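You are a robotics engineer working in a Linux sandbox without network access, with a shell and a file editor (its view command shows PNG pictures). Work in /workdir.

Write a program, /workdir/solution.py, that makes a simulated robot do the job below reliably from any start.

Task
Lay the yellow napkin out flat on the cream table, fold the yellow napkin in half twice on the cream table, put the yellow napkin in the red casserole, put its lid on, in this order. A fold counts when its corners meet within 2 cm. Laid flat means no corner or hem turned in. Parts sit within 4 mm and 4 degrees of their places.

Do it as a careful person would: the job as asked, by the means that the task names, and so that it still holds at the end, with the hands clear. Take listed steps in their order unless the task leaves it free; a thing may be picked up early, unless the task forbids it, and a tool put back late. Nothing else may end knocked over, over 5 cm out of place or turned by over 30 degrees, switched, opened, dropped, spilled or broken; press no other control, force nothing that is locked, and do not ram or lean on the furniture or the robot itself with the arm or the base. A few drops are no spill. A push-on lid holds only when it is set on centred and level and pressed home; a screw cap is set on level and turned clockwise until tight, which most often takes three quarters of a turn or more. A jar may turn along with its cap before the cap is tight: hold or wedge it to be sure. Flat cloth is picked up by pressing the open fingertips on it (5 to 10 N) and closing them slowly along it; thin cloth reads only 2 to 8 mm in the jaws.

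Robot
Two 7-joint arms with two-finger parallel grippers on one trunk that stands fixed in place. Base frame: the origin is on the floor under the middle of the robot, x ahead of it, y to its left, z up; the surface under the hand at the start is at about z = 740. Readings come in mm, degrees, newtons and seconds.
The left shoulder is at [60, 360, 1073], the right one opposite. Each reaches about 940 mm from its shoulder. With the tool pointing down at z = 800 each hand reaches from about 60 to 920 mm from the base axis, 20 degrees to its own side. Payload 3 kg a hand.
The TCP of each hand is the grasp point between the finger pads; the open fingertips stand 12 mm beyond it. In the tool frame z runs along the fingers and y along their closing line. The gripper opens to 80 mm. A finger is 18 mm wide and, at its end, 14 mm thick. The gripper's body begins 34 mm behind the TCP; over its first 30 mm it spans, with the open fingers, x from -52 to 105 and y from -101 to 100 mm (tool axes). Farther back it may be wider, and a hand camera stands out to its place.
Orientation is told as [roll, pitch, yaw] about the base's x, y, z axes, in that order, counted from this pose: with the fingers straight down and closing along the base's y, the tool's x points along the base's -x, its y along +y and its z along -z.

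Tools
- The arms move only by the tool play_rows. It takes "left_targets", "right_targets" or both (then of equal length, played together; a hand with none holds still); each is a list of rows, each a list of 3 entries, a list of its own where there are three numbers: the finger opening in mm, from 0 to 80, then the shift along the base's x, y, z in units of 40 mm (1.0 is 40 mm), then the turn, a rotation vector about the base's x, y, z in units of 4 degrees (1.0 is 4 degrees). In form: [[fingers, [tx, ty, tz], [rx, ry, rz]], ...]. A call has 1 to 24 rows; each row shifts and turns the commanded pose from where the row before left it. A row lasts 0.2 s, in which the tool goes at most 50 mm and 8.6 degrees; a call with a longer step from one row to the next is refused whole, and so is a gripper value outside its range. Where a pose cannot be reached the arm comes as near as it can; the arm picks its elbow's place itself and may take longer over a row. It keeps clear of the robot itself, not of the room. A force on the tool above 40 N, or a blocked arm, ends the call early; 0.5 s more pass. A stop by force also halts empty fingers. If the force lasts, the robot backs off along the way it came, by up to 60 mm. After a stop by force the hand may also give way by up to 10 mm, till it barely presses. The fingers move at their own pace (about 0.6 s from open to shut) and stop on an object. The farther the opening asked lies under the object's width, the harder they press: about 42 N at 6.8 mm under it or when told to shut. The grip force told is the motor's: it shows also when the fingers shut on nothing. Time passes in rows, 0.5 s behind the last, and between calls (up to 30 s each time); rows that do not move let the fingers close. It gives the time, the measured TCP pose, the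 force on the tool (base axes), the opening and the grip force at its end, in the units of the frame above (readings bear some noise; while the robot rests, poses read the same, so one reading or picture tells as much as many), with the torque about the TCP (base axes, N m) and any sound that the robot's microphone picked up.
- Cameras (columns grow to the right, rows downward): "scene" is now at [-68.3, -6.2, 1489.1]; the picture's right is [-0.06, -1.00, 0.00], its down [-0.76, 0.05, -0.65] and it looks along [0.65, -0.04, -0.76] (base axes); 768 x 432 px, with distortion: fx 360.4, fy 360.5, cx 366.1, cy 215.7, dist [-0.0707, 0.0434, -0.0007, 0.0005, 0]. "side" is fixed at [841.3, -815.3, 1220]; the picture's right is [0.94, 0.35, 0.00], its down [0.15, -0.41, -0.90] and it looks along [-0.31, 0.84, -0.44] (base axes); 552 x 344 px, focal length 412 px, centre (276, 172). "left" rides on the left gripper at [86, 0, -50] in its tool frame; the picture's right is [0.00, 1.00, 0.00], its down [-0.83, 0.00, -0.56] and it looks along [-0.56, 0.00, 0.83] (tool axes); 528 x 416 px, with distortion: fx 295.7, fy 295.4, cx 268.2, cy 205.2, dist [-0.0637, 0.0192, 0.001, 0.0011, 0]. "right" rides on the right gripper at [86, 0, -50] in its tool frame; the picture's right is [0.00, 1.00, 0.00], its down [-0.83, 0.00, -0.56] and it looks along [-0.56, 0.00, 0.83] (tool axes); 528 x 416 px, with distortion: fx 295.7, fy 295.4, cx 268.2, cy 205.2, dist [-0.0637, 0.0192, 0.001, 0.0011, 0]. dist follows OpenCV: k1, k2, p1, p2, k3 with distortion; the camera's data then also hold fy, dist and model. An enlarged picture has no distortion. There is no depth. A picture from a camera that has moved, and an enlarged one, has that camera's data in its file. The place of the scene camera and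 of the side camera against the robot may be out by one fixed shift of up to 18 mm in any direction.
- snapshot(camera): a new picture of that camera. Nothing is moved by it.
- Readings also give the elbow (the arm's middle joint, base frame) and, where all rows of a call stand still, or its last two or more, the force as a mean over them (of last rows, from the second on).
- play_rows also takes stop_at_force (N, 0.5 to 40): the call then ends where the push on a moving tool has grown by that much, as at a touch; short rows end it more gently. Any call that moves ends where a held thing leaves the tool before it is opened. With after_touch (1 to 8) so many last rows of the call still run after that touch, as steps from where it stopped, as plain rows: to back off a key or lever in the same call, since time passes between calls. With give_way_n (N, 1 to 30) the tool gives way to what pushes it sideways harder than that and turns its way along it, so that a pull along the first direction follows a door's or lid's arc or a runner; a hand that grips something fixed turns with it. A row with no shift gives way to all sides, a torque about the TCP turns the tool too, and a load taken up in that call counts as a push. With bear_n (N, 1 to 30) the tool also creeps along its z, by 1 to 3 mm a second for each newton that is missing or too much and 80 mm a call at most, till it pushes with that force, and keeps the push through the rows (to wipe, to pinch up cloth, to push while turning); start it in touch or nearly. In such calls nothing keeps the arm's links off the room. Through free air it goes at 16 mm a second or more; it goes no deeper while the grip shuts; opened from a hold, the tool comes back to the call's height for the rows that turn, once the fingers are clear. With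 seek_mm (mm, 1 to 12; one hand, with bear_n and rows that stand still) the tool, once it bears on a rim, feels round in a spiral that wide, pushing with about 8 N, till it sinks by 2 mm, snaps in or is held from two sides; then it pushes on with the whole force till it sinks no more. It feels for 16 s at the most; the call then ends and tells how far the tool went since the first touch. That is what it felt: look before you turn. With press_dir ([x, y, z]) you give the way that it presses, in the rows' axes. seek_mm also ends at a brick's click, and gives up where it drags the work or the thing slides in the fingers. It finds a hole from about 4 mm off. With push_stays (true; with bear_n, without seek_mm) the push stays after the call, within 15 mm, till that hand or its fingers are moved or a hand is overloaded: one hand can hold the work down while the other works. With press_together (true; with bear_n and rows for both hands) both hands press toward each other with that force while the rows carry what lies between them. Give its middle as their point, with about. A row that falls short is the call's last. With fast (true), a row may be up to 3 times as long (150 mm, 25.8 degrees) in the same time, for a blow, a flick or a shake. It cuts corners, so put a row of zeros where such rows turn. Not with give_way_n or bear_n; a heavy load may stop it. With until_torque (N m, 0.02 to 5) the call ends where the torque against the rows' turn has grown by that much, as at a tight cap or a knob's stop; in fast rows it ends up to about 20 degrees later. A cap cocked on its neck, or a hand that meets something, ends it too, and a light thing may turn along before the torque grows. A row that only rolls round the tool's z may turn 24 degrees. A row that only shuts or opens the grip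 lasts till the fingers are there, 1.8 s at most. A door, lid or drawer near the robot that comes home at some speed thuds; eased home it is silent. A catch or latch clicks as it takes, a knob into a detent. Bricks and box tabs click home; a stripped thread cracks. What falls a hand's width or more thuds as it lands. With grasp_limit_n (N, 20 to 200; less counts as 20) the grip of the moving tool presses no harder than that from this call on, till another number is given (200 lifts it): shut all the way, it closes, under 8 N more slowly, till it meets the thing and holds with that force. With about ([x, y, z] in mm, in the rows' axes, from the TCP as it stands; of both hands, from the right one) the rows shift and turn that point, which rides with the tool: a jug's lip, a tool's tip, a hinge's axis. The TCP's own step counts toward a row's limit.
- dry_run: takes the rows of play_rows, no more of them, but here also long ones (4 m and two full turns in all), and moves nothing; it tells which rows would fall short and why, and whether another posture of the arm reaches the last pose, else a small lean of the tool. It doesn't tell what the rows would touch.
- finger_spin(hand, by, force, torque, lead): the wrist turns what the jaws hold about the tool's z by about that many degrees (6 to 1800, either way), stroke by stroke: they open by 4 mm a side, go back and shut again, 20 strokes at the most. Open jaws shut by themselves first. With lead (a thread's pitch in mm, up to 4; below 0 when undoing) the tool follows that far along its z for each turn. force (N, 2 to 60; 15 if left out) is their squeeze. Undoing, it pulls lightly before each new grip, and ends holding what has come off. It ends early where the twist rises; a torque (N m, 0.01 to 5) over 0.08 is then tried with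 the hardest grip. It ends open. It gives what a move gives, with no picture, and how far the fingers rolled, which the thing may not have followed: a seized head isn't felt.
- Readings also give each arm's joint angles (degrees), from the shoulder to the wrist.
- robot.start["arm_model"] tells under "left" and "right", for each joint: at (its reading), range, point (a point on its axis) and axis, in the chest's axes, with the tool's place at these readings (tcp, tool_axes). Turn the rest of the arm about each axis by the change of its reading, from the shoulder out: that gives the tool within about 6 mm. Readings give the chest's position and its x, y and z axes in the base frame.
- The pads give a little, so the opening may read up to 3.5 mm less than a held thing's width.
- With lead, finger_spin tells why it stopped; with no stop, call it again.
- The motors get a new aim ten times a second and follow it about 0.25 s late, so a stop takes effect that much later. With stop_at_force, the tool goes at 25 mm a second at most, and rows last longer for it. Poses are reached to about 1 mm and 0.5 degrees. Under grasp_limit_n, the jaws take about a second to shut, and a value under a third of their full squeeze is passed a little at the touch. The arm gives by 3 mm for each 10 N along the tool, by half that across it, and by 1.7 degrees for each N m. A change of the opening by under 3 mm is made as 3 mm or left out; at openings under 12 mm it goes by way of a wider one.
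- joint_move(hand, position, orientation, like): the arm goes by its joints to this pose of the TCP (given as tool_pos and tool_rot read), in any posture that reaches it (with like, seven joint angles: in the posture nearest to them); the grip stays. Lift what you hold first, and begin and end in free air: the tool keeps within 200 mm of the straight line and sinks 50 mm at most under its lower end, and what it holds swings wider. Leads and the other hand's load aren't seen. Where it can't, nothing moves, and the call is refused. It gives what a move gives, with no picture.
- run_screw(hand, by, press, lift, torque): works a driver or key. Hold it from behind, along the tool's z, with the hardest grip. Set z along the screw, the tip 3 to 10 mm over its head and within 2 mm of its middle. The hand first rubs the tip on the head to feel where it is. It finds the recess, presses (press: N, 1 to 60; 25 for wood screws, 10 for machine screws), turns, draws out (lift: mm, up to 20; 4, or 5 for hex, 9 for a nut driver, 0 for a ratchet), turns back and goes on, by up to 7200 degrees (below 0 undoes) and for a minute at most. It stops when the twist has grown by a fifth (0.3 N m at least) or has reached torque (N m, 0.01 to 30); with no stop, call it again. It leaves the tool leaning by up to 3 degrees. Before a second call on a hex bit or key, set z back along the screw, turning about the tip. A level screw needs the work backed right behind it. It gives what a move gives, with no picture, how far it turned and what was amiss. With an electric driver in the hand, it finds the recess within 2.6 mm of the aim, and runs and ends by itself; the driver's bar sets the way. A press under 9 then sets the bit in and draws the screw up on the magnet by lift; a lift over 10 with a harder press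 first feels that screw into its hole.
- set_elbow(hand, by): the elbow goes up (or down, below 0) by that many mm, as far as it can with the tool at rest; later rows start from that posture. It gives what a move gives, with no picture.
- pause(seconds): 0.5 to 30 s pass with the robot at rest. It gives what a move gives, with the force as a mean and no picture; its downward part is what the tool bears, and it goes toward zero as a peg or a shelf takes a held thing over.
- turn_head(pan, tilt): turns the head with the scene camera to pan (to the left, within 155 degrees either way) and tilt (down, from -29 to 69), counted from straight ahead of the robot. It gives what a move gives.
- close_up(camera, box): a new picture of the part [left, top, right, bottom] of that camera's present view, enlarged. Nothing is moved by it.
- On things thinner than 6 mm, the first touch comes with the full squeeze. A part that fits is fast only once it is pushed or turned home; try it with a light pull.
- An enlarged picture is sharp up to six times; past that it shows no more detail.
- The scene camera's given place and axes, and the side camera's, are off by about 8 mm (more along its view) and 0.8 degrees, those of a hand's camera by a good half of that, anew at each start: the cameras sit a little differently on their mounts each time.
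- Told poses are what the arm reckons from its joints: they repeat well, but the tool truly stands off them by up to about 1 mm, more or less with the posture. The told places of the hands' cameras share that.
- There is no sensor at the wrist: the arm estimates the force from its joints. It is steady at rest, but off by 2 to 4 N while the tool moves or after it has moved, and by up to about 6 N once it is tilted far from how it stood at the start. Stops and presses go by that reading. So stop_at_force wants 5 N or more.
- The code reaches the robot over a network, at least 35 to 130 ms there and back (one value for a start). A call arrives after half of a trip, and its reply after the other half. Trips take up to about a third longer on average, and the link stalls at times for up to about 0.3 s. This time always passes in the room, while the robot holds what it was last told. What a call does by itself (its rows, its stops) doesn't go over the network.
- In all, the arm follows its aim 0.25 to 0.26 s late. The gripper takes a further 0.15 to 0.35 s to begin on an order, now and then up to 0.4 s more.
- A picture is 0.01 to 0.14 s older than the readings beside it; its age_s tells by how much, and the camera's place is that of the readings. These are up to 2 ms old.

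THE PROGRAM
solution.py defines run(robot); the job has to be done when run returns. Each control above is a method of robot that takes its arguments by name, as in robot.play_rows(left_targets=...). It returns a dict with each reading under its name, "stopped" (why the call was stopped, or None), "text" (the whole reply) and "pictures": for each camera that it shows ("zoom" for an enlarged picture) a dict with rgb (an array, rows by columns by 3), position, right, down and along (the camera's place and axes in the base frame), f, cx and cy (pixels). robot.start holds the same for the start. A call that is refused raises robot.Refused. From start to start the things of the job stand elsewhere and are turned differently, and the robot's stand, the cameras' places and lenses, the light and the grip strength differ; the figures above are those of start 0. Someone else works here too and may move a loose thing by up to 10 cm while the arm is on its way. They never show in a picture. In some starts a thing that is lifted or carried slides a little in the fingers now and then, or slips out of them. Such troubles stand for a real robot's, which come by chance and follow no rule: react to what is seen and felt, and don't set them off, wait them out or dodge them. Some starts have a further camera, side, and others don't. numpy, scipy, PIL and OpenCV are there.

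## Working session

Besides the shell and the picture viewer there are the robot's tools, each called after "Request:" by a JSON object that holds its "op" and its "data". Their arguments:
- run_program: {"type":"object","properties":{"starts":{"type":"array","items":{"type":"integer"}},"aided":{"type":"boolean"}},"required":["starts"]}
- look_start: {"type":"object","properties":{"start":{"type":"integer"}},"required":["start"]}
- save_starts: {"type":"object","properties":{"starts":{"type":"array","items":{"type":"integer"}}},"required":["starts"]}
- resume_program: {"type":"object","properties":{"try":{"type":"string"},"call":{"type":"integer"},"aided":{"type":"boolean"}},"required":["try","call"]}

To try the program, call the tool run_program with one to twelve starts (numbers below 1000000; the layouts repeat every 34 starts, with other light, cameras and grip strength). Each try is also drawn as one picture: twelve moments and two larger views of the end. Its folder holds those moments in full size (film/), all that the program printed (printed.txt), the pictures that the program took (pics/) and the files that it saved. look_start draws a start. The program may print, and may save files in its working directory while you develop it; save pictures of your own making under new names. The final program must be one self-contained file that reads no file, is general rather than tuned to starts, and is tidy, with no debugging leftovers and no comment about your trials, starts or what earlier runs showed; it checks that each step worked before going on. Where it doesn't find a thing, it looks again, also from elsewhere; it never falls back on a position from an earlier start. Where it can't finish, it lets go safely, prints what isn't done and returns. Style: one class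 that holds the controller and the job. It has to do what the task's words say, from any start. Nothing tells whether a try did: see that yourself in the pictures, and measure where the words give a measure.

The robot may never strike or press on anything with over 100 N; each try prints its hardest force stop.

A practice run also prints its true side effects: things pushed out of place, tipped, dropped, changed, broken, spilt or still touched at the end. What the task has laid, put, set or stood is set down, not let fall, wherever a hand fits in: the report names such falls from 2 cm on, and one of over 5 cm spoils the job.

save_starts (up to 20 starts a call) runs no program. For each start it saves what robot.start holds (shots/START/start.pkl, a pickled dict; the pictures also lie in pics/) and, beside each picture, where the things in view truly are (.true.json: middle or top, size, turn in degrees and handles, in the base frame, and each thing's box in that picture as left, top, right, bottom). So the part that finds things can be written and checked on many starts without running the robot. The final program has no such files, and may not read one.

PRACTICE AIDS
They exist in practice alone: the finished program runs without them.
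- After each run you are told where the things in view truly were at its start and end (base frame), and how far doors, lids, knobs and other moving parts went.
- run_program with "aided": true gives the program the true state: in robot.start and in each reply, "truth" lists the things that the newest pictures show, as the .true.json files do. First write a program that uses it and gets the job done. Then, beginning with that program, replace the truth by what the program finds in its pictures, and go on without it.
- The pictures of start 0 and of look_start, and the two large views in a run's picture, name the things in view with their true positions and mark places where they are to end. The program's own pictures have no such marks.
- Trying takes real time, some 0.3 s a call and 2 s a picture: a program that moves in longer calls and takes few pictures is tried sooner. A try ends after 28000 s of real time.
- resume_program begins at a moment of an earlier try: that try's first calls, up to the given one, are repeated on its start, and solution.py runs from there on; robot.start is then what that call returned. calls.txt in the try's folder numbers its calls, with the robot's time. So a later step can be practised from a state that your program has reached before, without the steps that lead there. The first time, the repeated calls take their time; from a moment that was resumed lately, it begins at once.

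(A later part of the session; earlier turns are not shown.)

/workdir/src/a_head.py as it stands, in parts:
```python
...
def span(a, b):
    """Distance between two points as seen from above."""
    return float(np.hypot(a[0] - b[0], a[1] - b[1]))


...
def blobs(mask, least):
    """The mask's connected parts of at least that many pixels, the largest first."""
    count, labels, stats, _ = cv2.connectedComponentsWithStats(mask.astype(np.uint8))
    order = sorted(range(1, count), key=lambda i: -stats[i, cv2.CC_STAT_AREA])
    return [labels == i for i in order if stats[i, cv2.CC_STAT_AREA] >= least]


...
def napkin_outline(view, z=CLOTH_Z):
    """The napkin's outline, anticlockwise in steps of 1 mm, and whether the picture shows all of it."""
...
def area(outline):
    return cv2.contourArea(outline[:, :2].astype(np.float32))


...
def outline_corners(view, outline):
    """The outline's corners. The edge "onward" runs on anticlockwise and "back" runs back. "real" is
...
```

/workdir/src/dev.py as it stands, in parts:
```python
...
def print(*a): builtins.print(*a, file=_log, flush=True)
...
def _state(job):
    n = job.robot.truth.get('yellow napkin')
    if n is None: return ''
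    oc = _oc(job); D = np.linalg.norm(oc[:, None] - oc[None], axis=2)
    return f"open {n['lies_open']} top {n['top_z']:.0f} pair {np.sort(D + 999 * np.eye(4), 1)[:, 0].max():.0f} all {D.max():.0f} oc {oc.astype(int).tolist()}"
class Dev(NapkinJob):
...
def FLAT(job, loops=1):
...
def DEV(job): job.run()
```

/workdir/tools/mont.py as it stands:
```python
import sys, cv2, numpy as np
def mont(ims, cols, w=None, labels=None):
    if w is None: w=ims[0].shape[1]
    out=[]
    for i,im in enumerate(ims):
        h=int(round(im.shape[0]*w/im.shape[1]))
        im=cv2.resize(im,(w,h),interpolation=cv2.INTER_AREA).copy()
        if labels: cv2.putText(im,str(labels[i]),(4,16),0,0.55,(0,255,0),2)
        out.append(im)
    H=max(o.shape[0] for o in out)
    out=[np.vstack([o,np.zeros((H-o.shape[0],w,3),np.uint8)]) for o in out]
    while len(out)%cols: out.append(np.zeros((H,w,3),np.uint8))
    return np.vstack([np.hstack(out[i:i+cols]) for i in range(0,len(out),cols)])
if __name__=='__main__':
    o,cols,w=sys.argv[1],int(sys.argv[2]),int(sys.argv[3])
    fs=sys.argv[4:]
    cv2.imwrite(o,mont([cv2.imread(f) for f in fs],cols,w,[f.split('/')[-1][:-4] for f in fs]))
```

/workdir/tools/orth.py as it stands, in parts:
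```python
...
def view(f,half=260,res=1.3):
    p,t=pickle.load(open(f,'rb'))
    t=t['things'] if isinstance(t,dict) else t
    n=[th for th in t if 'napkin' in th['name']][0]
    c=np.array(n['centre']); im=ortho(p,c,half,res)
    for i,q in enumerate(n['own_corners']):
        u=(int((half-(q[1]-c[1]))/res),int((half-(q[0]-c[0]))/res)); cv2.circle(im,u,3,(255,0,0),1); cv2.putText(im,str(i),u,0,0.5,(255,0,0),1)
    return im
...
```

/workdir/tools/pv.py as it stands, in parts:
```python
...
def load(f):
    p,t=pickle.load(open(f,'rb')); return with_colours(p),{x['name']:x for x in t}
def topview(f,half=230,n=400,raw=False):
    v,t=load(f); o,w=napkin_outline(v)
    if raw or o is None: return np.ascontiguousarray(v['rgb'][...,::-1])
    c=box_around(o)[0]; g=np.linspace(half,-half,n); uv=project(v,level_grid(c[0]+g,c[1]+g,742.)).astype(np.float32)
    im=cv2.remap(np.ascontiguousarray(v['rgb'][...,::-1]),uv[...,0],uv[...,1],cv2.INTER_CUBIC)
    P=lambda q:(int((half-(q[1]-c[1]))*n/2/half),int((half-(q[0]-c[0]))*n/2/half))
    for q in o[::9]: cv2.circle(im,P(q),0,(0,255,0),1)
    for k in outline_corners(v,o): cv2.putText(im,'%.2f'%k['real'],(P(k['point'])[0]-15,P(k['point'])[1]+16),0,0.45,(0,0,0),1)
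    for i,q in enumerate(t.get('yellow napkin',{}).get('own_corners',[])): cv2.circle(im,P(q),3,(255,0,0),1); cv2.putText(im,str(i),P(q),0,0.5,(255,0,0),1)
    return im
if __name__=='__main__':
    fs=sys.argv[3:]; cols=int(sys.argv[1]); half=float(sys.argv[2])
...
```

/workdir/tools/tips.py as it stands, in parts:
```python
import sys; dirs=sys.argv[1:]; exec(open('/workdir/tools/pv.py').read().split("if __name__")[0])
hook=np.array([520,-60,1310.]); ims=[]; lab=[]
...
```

View /workdir/view/m1.png

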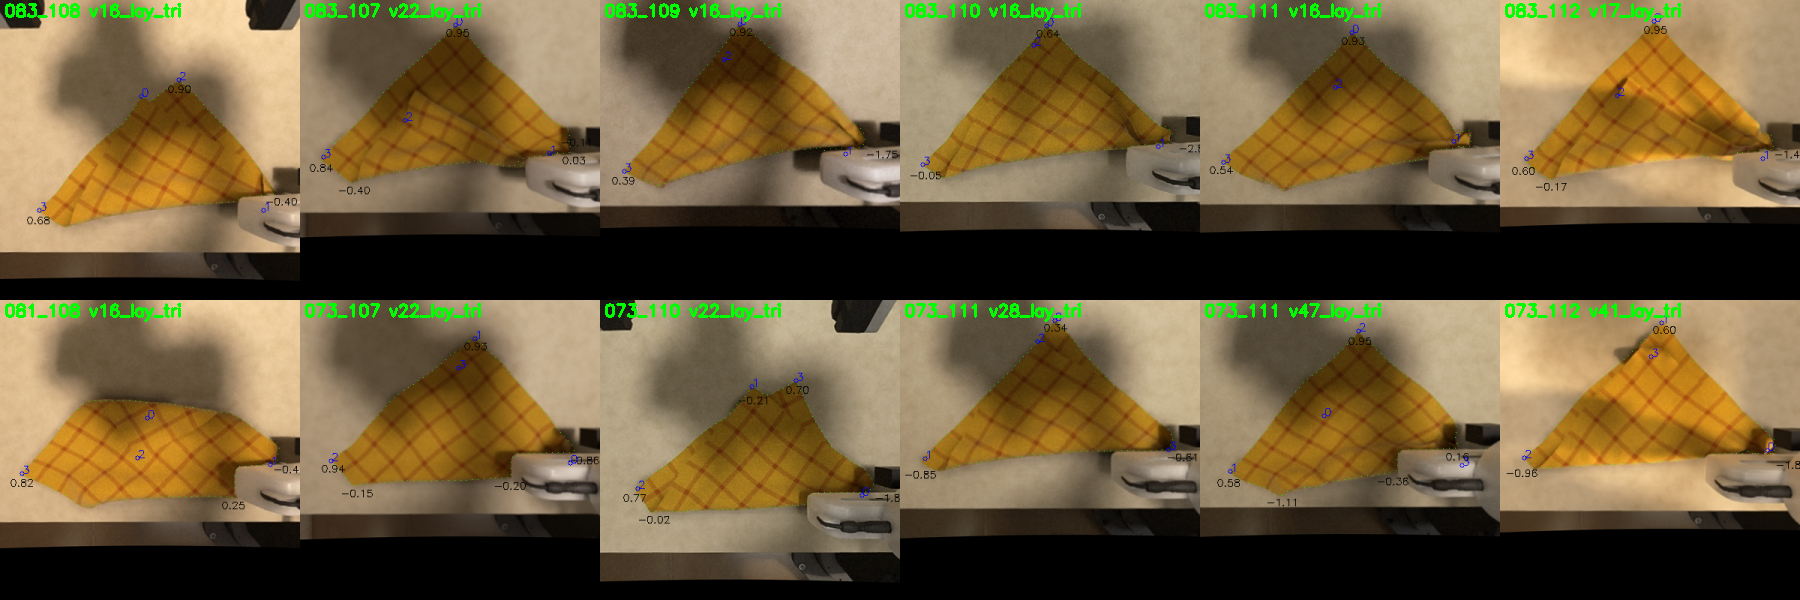

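View /workdir/view/m0.png

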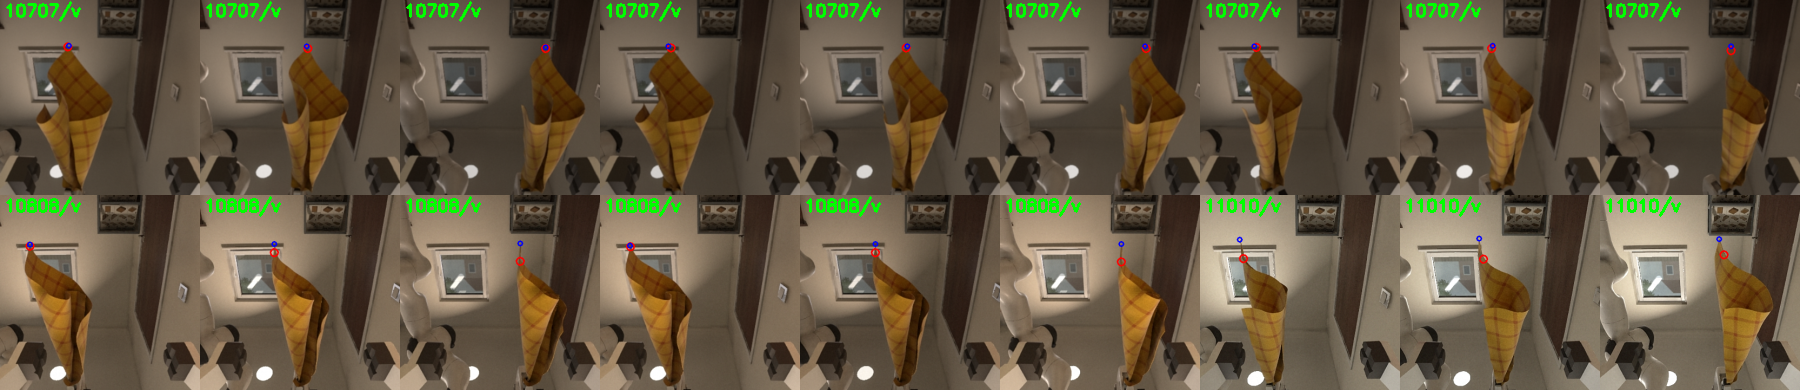

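```bash
cd /workdir; cat > /tmp/t2.py <<'E'
import sys; exec(open('/workdir/tools/pv.py').read().split("if __name__")[0])
fs=sorted(glob.glob('runs/0[78][0-9]*/v*FLAT*.pkl')+glob.glob('runs/07[1-3]*/v*first_fold*.pkl')+glob.glob('runs/07[12]*/v*DEV*.pkl'))
def mk(share):
    def napkin_mask(view, zoom=1):
        yellow = cv2.resize(view["yellow"], None, fx=zoom, fy=zoom, interpolation=cv2.INTER_LINEAR)
        bg=np.median(yellow[yellow < 0.17]); fg=np.median(yellow[yellow>0.2])
        thr=np.clip(bg + 0.085, 0.15, 0.19) if share is None else bg+share*(fg-bg)
        mask = cv2.morphologyEx((yellow>thr).astype(np.uint8), cv2.MORPH_CLOSE, np.ones((2 * zoom + 1,) * 2))
        mk.info=(bg,fg)
        return binary_fill_holes(blobs(mask, 150 * zoom ** 2)[0])
    return napkin_mask
for f in fs:
    v,t=load(f); n=t.get('yellow napkin')
    if not n or n['lies_open']<0.975: continue
    oc=np.array(n['own_corners'],float); out=[]
    for sh in (None,0.5,0.62):
        napkin_mask=mk(sh); o,w=napkin_outline(v); cs=outline_corners(v,o)
        near=[min(cs,key=lambda c:span(c['point'],q)) for q in oc]
        out.append('%.2f e%.0f a%.3f'%(min(c['real'] for c in near),max(span(c['point'],q) for c,q in zip(near,oc)),area(o)/290**2))
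    print(f[5:8],f[14:21],n['lies_open'],int(n['top_z']),'bg %.2f fg %.2f'%mk.info,' | '.join(out))
E
python3 /tmp/t2.py
```

```text
071 103/v16 1.0 746 bg 0.06 fg 0.26 0.84 e6 a1.016 | 0.84 e6 a1.013 | 0.83 e6 a1.006
071 104/v19 0.98 757 bg 0.06 fg 0.26 0.81 e8 a1.007 | 0.80 e8 a1.004 | 0.78 e8 a0.996
072 103/v16 0.99 751 bg 0.06 fg 0.26 0.81 e7 a1.003 | 0.79 e7 a0.999 | 0.78 e7 a0.992
072 103/v21 0.98 747 bg 0.06 fg 0.26 0.73 e7 a0.994 | 0.77 e6 a0.990 | 0.76 e6 a0.983
072 104/v29 1.0 747 bg 0.06 fg 0.26 0.77 e7 a1.013 | 0.81 e6 a1.011 | 0.80 e6 a1.003
072 105/v16 0.99 747 bg 0.05 fg 0.26 0.91 e5 a1.008 | 0.92 e5 a1.005 | 0.91 e6 a0.997
073 108/v17 0.98 749 bg 0.08 fg 0.26 0.50 e2 a0.995 | 0.49 e1 a0.992 | 0.43 e2 a0.985
073 110/v33 1.0 749 bg 0.06 fg 0.27 0.65 e7 a1.020 | 0.69 e7 a1.016 | 0.72 e6 a1.009
073 111/v23 1.0 755 bg 0.07 fg 0.27 -0.04 e19 a1.000 | -0.02 e19 a0.994 | -0.04 e18 a0.986
073 112/v36 1.0 747 bg 0.08 fg 0.27 0.59 e5 a1.013 | 0.59 e5 a1.008 | 0.67 e4 a1.000
077 108/v23 1.0 759 bg 0.08 fg 0.26 0.83 e10 a1.028 | 0.86 e10 a1.024 | 0.84 e10 a1.015
077 110/v23 1.0 755 bg 0.06 fg 0.27 0.91 e7 a1.035 | 0.91 e7 a1.031 | 0.91 e6 a1.023
081 107/v19 0.99 767 bg 0.06 fg 0.27 0.38 e15 a0.999 | 0.36 e15 a0.993 | 0.28 e14 a0.984
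081 108/v23 1.0 760 bg 0.08 fg 0.26 0.81 e11 a1.023 | 0.82 e10 a1.020 | 0.81 e10 a1.012
081 109/v19 0.99 757 bg 0.05 fg 0.26 0.51 e4 a1.006 | 0.51 e4 a1.004 | 0.41 e4 a0.994
081 110/v19 1.0 746 bg 0.06 fg 0.27 0.86 e5 a1.022 | 0.86 e4 a1.018 | 0.90 e4 a1.011
081 111/v19 1.0 750 bg 0.07 fg 0.27 0.83 e7 a1.031 | 0.84 e7 a1.026 | 0.86 e6 a1.018
081 112/v20 1.0 750 bg 0.08 fg 0.27 0.61 e10 a1.033 | 0.55 e11 a1.028 | 0.53 e10 a1.019
083 107/v25 1.0 747 bg 0.06 fg 0.27 0.63 e5 a1.031 | 0.68 e6 a1.026 | 0.70 e7 a1.017
083 109/v19 0.99 749 bg 0.05 fg 0.26 0.91 e2 a1.001 | 0.91 e3 a1.000 | 0.91 e2 a0.991
083 110/v19 1.0 751 bg 0.06 fg 0.27 0.61 e7 a1.034 | 0.68 e7 a1.029 | 0.71 e6 a1.022
083 111/v19 1.0 746 bg 0.07 fg 0.27 0.84 e3 a1.020 | 0.83 e3 a1.015 | 0.86 e2 a1.007
083 112/v20 1.0 749 bg 0.08 fg 0.27 0.89 e5 a1.019 | 0.90 e4 a1.014 | 0.94 e3 a1.005
```

```bash
cd /workdir && ls && ls tools src && cat tools/build.sh && cat src/a_head.py
```

```text
exp
pics
runs
shots
solution.py
src
start0
tools
view
src:
a_head.py
b_job.py
dev.py

tools:
build.sh
cell.py
ed.py
geo.py
kin.py
lg.sh
mk.sh
mont.py
orth.py
pv.py
rep.sh
rv.sh
sum.sh
t_cal.py
tips.py
#!/bin/bash
cd /workdir
if [ "$1" = final ]; then cat src/a_head.py src/b_job.py > solution.py; else (cat src/a_head.py src/b_job.py src/dev.py; echo "$1") > solution.py; fi
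python3 -c "import ast;ast.parse(open('solution.py').read())"
"""Lay the napkin flat, fold it twice, put it in the casserole and put the lid on."""
import re
from contextlib import suppress
from itertools import combinations

import cv2
import numpy as np
from scipy.ndimage import binary_fill_holes, gaussian_filter1d, maximum_filter1d
from scipy.optimize import least_squares
from scipy.spatial.transform import Rotation

# The things, in mm.
TABLE_Z = 740.0
CLOTH_Z = TABLE_Z + 2
NAPKIN = 290.0
FIRST_STRIPE = 27.0
REAL = 0.6
RIM_Z = TABLE_Z + 70
RIM_HALF = 108.0
LID_HALF = 111.0
LID_PLATE = 15.0
LID_GRIP = 17.0
LID_SINK = 9.0
KNOB = 38.0

# The robot, in mm.
HANDS = ("left", "right")
SHOULDER = {"left": np.array([60.0, 360.0, 1073.0]), "right": np.array([60.0, -360.0, 1073.0])}
PARK = {"left": np.array([450.0, 500.0, 1060.0]), "right": np.array([430.0, -480.0, 1060.0])}
PARK_POSTURE = {"left": (4, -22, 14, 143, 6, 60, 16), "right": (-2, -28, -15, 148, -8, 60, -11)}
CAMERA_OFFSET = np.array([-86.0, 0.0, 50.0])
CLEAR_VIEW_LEAN = 26.0
FINGERTIP = 12.0
UP = np.array([0.0, 0.0, 1.0])


# ---------------------------------------------------------------- geometry

def at(point, z):
    return np.array([point[0], point[1], z], float)


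def heading(degrees):
    return np.array([np.cos(np.radians(degrees)), np.sin(np.radians(degrees)), 0.0])


def bearing(vector):
    return float(np.degrees(np.arctan2(vector[1], vector[0])))


def span(a, b):
    """Distance between two points as seen from above."""
    return float(np.hypot(a[0] - b[0], a[1] - b[1]))


def wrap(degrees, period=360.0, middle=0.0):
    return (degrees - middle + period / 2) % period - period / 2 + middle


def turned(yaw=0.0, tilt=0.0):
    """Fingers down and turned by yaw; a positive tilt then leans the wrist forward."""
    return Rotation.from_euler("zy", [yaw, tilt], degrees=True)


def lean_and_yaw(rotation):
    """Splits the rotation into a yaw, in degrees, and the lean that follows it."""
    lean = Rotation.from_rotvec(np.cross(UP, rotation.apply(UP)))
    return lean, bearing((lean.inv() * rotation).apply(heading(0)))


def fingers(rotation):
    return rotation.apply(-UP)


def stretch(hand, point, rotation):
    """Distance from the shoulder to the wrist joint, at most 720 mm."""
    axis = fingers(rotation)
    arm = SHOULDER[hand] - (np.asarray(point, float) - 207 * axis)
    along = arm @ axis
    return float(np.hypot(np.linalg.norm(arm - along * axis) - 88, along))


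def within_reach(hand, point, rotation):
    """The rotation, with the wrist leaned toward the shoulder as far as the reach calls for."""
    axis = heading(bearing(np.asarray(point, float) - SHOULDER[hand]) - 90)
    for lean in range(46):
        leaned = Rotation.from_rotvec(lean * axis, degrees=True) * rotation
        if stretch(hand, point, leaned) < 700:
            break
    return leaned


# ---------------------------------------------------------------- pictures

def remounted(view, mount):
    """The view with its camera shifted (mm) and turned (degrees) in its own axes."""
    axes = np.array([view["right"], view["down"], view["along"]], float)
    turn = Rotation.from_rotvec(mount[3:], degrees=True).as_matrix()
    return dict(view, eye=np.array(view["position"], float) + mount[:3] @ axes, axes=turn.T @ axes)


def lens(view):
    matrix = np.array([[view["f"], 0, view["cx"]], [0, view.get("fy", view["f"]), view["cy"]], [0, 0, 1]], float)
    return matrix, np.array(view.get("dist", np.zeros(5)), float)


def project(view, points):
    matrix, (k1, k2, p1, p2, k3) = lens(view)
    local = (np.asarray(points, float) - view["eye"]) @ view["axes"].T
    x, y = (np.clip(local[..., i] / np.maximum(local[..., 2], 1e-3), -3, 3) for i in (0, 1))
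    r2 = x * x + y * y
    radial = 1 + r2 * (k1 + r2 * (k2 + r2 * k3))
    x, y = x * radial + 2 * p1 * x * y + p2 * (r2 + 2 * x * x), y * radial + p1 * (r2 + 2 * y * y) + 2 * p2 * x * y
    return np.stack([x, y, np.ones_like(x)], axis=-1) @ matrix[:2].T


def rays(view, pixels):
    flat = cv2.undistortPoints(np.asarray(pixels, float).reshape(-1, 1, 2), *lens(view))[:, 0]
    return np.c_[flat, np.ones(len(flat))] @ view["axes"]


def on_plane(view, pixels, z):
    """Where the pixels' rays meet the level plane at height z."""
    ray = rays(view, pixels)
    return view["eye"] + ray * (z - view["eye"][2]) / np.minimum(ray[:, 2:], -1e-3)


def sample(view, channel, points):
    """The channel's values at a grid of points in space; NaN outside the picture."""
    pixels = project(view, points).astype(np.float32)
    return cv2.remap(view[channel], pixels[..., 0], pixels[..., 1], cv2.INTER_LINEAR,
                     borderMode=cv2.BORDER_CONSTANT, borderValue=np.nan)


def with_colours(picture):
    """The picture with its brightness and its shares of yellow and red, which shadows hardly change."""
    red, green, blue = cv2.split(cv2.GaussianBlur(picture["rgb"].astype(np.float32), (0, 0), 0.7))
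    light = red + green + blue + 20
    return dict(picture, light=light, yellow=(green - blue) / light, red=(red - 2 * green + blue) / light)


def blobs(mask, least):
    """The mask's connected parts of at least that many pixels, the largest first."""
    count, labels, stats, _ = cv2.connectedComponentsWithStats(mask.astype(np.uint8))
    order = sorted(range(1, count), key=lambda i: -stats[i, cv2.CC_STAT_AREA])
    return [labels == i for i in order if stats[i, cv2.CC_STAT_AREA] >= least]


def border(mask):
    contours, _ = cv2.findContours(mask.astype(np.uint8), cv2.RETR_EXTERNAL, cv2.CHAIN_APPROX_NONE)
    return max(contours, key=len)[:, 0].astype(float)


def box_around(points):
    """Middle, the two side lengths and the first side's bearing of the smallest level box."""
    middle, sides, angle = cv2.minAreaRect(np.ascontiguousarray(points[:, :2], np.float32))
    return at(middle, points[:, 2].mean()), np.array(sides), angle


def level_grid(xs, ys, z):
    return np.stack(np.broadcast_arrays(xs[:, None], ys[None, :], z), axis=-1)


def square_sides(middle, yaw, half, along, across):
    """Points along the four sides of a level square, each with a row of points across its side."""
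    grid = [middle + along[:, None, None] * heading(yaw + 90 * k + 90)
            + (half + across)[None, :, None] * heading(yaw + 90 * k) for k in range(4)]
    return np.concatenate(grid)


def off_square(points, middle, yaw, half):
    """How far outside the level square's nearest side each point lies."""
    local = (points - middle) @ np.array([heading(yaw), heading(yaw + 90)]).T
    return np.abs(local).max(axis=-1) - half


# ---------------------------------------------------------------- casserole, lid and table

def seek_square(view, z, hollow):
    """Middle and yaw of a red square at height z, a rim if hollow and else a plate; None if there is none."""
    grid = level_grid(np.arange(100, 1150, 4.0), np.arange(-900, 1300, 4.0), z)
    red = np.clip(np.nan_to_num(sample(view, "red", grid)) / 0.25, 0, 1)
    window = level_grid(*[np.arange(-192, 193, 4.0)] * 2, 0)
    best = (0.3 if hollow else 0.55, None)
    for yaw in range(-42, 48, 6):
        out = off_square(window, np.zeros(3), yaw, RIM_HALF)
        plus, minus = (abs(out) < 5, out < -15) if hollow else ((out > -40) & (out < -4), (out > 10) & (out < 25))
        score = cv2.filter2D(red, -1, plus / plus.sum() - minus / minus.sum(), borderType=cv2.BORDER_CONSTANT)
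        if score.max() > best[0]:
            best = (score.max(), (grid.reshape(-1, 3)[score.argmax()], float(yaw)))
    return best[1]


def rim_pixels(view, middle, yaw, reach):
    """Pixels on the middle line of the casserole's narrow red rim, sought near the given square."""
    across = np.arange(-reach, reach + 0.1, 0.5)
    grid = square_sides(middle, yaw, RIM_HALF, np.arange(-84.0, 85.0, 3.0), across)
    profile = np.nan_to_num(sample(view, "red", grid), nan=1.0)
    peak = profile.max(axis=1, keepdims=True)
    band = np.maximum(profile - 0.5 * peak, 0)
    good = (peak[:, 0] > 0.12) & (band[:, [0, -1]].max(axis=1) == 0) & ((band > 0).sum(axis=1) < 18)
    if good.sum() < 60:
        return None
    weight = band[good] / band[good].sum(axis=1, keepdims=True)
    return project(view, (grid[good] * weight[..., None]).sum(axis=1))


def fit_rim(sightings, middle, yaw, free_mount):
    """The rim's middle and yaw that fit the (view, pixels) pairs, the camera's mount and the misfit."""
    def misfit(guess):
        mount = guess[3:] if free_mount else None
        errors = [off_square(on_plane(remounted(view, mount) if free_mount else view, pixels, RIM_Z),
                             at(guess, RIM_Z), guess[2], RIM_HALF) for view, pixels in sightings]
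        return np.concatenate(errors + [guess[3:6] / 4.0, guess[6:] / 0.4])

    start = np.r_[middle[:2], yaw, np.zeros(6 if free_mount else 0)]
    fit = least_squares(misfit, least_squares(misfit, start).x, loss="soft_l1", f_scale=0.5)
    return at(fit.x, RIM_Z), fit.x[2], fit.x[3:], float(np.percentile(np.abs(fit.fun), 80))


def lid_edge_pixels(view, middle, turn, reach):
    """Pixels on the lid's outline, sought near the square with that middle and rotation."""
    across = np.arange(-reach, reach + 0.1, 0.5)
    flat = square_sides(np.zeros(3), 0, LID_HALF, np.arange(-88.0, 89.0, 3.0), across)
    grid = middle + flat @ turn.as_matrix().T
    profile = sample(view, "red", grid)
    inner, outer = profile[:, :6].mean(axis=1), profile[:, -6:].mean(axis=1)
    good = np.nan_to_num(inner - outer) > 0.08
    good &= np.nan_to_num(outer, nan=1.0) < 0.06
    if good.sum() < 70:
        return None
    share = (profile[good] > ((inner + outer)[good] / 2)[:, None]).mean(axis=1)
    return project(view, grid[good, 0] + (grid[good, -1] - grid[good, 0]) * share[:, None])


def fit_lid(view, middle, yaw):
    """The middle of the lid's plate and its rotation, or None where the outline does not fit."""
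    def pose(guess):
        return guess[:3], Rotation.from_rotvec(np.r_[guess[4:], 0], degrees=True) * turned(guess[3])

    def misfit(guess, ray):
        place, turn = pose(guess)
        normal = turn.apply(UP)
        hits = view["eye"] + ray * ((place - view["eye"]) @ normal / (ray @ normal))[:, None]
        return np.r_[off_square(turn.inv().apply(hits - place), np.zeros(3), 0, LID_HALF), guess[4:] / 3]

    guess = np.r_[middle, yaw, 0, 0]
    for reach in (30, 14, 7):
        pixels = lid_edge_pixels(view, *pose(guess), reach)
        if pixels is None:
            return None
        fit = least_squares(misfit, guess, args=(rays(view, pixels),), loss="soft_l1", f_scale=0.7)
        guess = fit.x
    return pose(guess) if np.percentile(np.abs(fit.fun), 70) < 1.5 else None


def table_edge(view, y):
    """The x of the table's near edge around that y: the strongest long step from dark to bright."""
    xs = np.arange(100, 600, 0.5)
    light = sample(view, "light", level_grid(xs, np.arange(y - 160, y + 160, 4.0), TABLE_Z))
    step = np.median(np.nan_to_num(gaussian_filter1d(light, 3, axis=0, order=1)), axis=1)
    return float(xs[step.argmax()]) if step.max() > 0.012 * np.nanpercentile(light, 90) else None


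# ---------------------------------------------------------------- the napkin

def napkin_mask(view, zoom=1):
    """The largest yellow patch, with its stripes and sheen filled in; None if there is none."""
    yellow = cv2.resize(view["yellow"], None, fx=zoom, fy=zoom, interpolation=cv2.INTER_LINEAR)
    mask = yellow > np.clip(np.median(yellow[yellow < 0.17]) + 0.085, 0.15, 0.19)
    mask = cv2.morphologyEx(mask.astype(np.uint8), cv2.MORPH_CLOSE, np.ones((2 * zoom + 1,) * 2))
    for part in blobs(mask, 150 * zoom ** 2):
        if np.percentile(yellow[part], 80) > 0.2:
            return binary_fill_holes(part)
    return None


def napkin_outline(view, z=CLOTH_Z):
    """The napkin's outline, anticlockwise in steps of 1 mm, and whether the picture shows all of it."""
    mask = napkin_mask(view, 2)
    if mask is None:
        return None, False
    pixels = border(mask)
    whole = pixels.min() > 2 and (pixels.max(axis=0) < np.array(mask.shape[::-1]) - 3).all()
    points = gaussian_filter1d(on_plane(view, (pixels - 0.5) / 2, z), 1.5, axis=0, mode="wrap")
    if cv2.contourArea(points[:, :2].astype(np.float32), oriented=True) < 0:
        points = points[::-1]
    closed = np.r_[points, points[:1]]
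    run = np.r_[0, np.cumsum(np.linalg.norm(np.diff(closed, axis=0), axis=1))]
    return np.stack([np.interp(np.arange(run[-1]), run, column) for column in closed.T], axis=1), bool(whole)


def area(outline):
    return cv2.contourArea(outline[:, :2].astype(np.float32))


def line_through(points):
    """A point on the best line through the points, and its direction from the first toward the last."""
    middle = points.mean(axis=0)
    direction = np.linalg.svd(points - middle, full_matrices=False)[2][0]
    return middle, direction * np.sign(direction @ (points[-1] - points[0]))


def outline_corners(view, outline):
    """The outline's corners. The edge "onward" runs on anticlockwise and "back" runs back. "real" is
    high at one of the napkin's own corners lying flat, and low where a fold or a tuck makes the corner."""
    count = len(outline)
    ahead, behind = np.roll(outline, -25, axis=0) - outline, outline - np.roll(outline, 25, axis=0)
    bend = np.degrees(np.arctan2(np.cross(behind, ahead)[:, 2], (behind * ahead).sum(axis=1)))
    offsets = np.arange(5.0, 58.0)
    stripe = np.exp(-0.5 * ((offsets[4:-4] - FIRST_STRIPE) / 4) ** 2)
    pattern = (stripe[:, None] + stripe[None, :]).astype(np.float32)
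    corners = []
    for i in np.flatnonzero((bend > 45) & (bend == maximum_filter1d(bend, 41, mode="wrap"))):
        (first, onward), (second, back) = (line_through(outline[(i + way * np.arange(8, 48)) % count])
                                           for way in (1, -1))
        opening = np.degrees(np.arccos(onward @ back))
        if not 25 < opening < 150:
            continue
        point = first + onward * np.cross(second - first, back)[2] / np.cross(onward, back)[2]
        patch = sample(view, "red", point + offsets[:, None, None] * onward + offsets[None, :, None] * back)
        match = cv2.matchTemplate(np.nan_to_num(patch), pattern, cv2.TM_CCOEFF_NORMED).max()
        blunt = np.linalg.norm(outline - point, axis=1).min()
        real = match - max(0, abs(opening - 90) - 12) / 40 - max(0, blunt - 4) / 15
        corners.append({"point": point, "onward": onward, "back": back, "real": float(real)})
    return corners


def flat_corners(view, outline):
    """The four corners, anticlockwise from the near right one, if the napkin lies flat; else None."""
    corners = [corner for corner in outline_corners(view, outline) if corner["real"] > REAL]
    if len(corners) != 4 or area(outline) < 0.93 * NAPKIN ** 2:
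        return None
    points = np.array([corner["point"] for corner in corners])
    points = np.roll(points, -np.argmin(points[:, 0] + points[:, 1]), axis=0)
    sides = np.linalg.norm(points - np.roll(points, 1, axis=0), axis=1)
    skew = span(points[0], points[2]) - span(points[1], points[3])
    return points if np.abs(sides - NAPKIN).max() < 13 and abs(skew) < 30 else None


def box_corners(outline, yaw):
    """The corners of a roughly rectangular outline whose first side runs along about that yaw,
    anticlockwise, from the lines along its four sides; and the bearing of the first side."""
    middle, _, angle = box_around(outline)
    yaw = wrap(angle, 90, yaw)
    starts = [int(np.argmax((outline - middle) @ heading(yaw - 135 + 90 * k))) for k in range(4)]
    corners = []
    for i in starts:
        (first, onward), (second, back) = (line_through(outline[(i + way * np.arange(12, 70)) % len(outline)])
                                           for way in (1, -1))
        crossing = np.cross(onward, back)[2]
        point = first + onward * np.cross(second - first, back)[2] / crossing if crossing > 0.7 else outline[i]
        corners.append(point)
    return np.array(corners), yaw


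def lowest_ray(view):
    """The ray to the lowest point of the hanging napkin; None if it is not in the picture."""
    mask = napkin_mask(view)
    if mask is None:
        return None
    pixels = border(mask)
    ray = rays(view, pixels)
    ray /= np.linalg.norm(ray, axis=1, keepdims=True)
    lowest = np.argmin(ray[:, 2])
    inside = pixels[lowest].min() > 2 and (pixels[lowest] < np.array(mask.shape[::-1]) - 3).all()
    return ray[lowest] if inside else None


def meeting_point(eyes, directions):
    """The point nearest to all the rays, and how far it is from the farthest."""
    across = [np.eye(3) - np.outer(direction, direction) for direction in directions]
    point = np.linalg.solve(sum(across), sum(a @ eye for a, eye in zip(across, eyes)))
    return point, max(np.linalg.norm(a @ (point - eye)) for a, eye in zip(across, eyes))


def hanging_tip(views, hook):
    """The lowest point under the hook on which all views or, as a tip seen edge-on is lost, two agree."""
    sightings = [(view["eye"], ray) for view in views if (ray := lowest_ray(view)) is not None]
    for count, tolerance in ((3, 2.5), (2, 4.0)):
        meetings = [meeting_point(*zip(*chosen)) for chosen in combinations(sightings, count)]
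        tips = [tip for tip, miss in meetings if miss < tolerance and span(tip, hook) < 150 and tip[2] < hook[2] - 130]
        if tips:
            return min(tips, key=lambda tip: tip[2])
    return None
```

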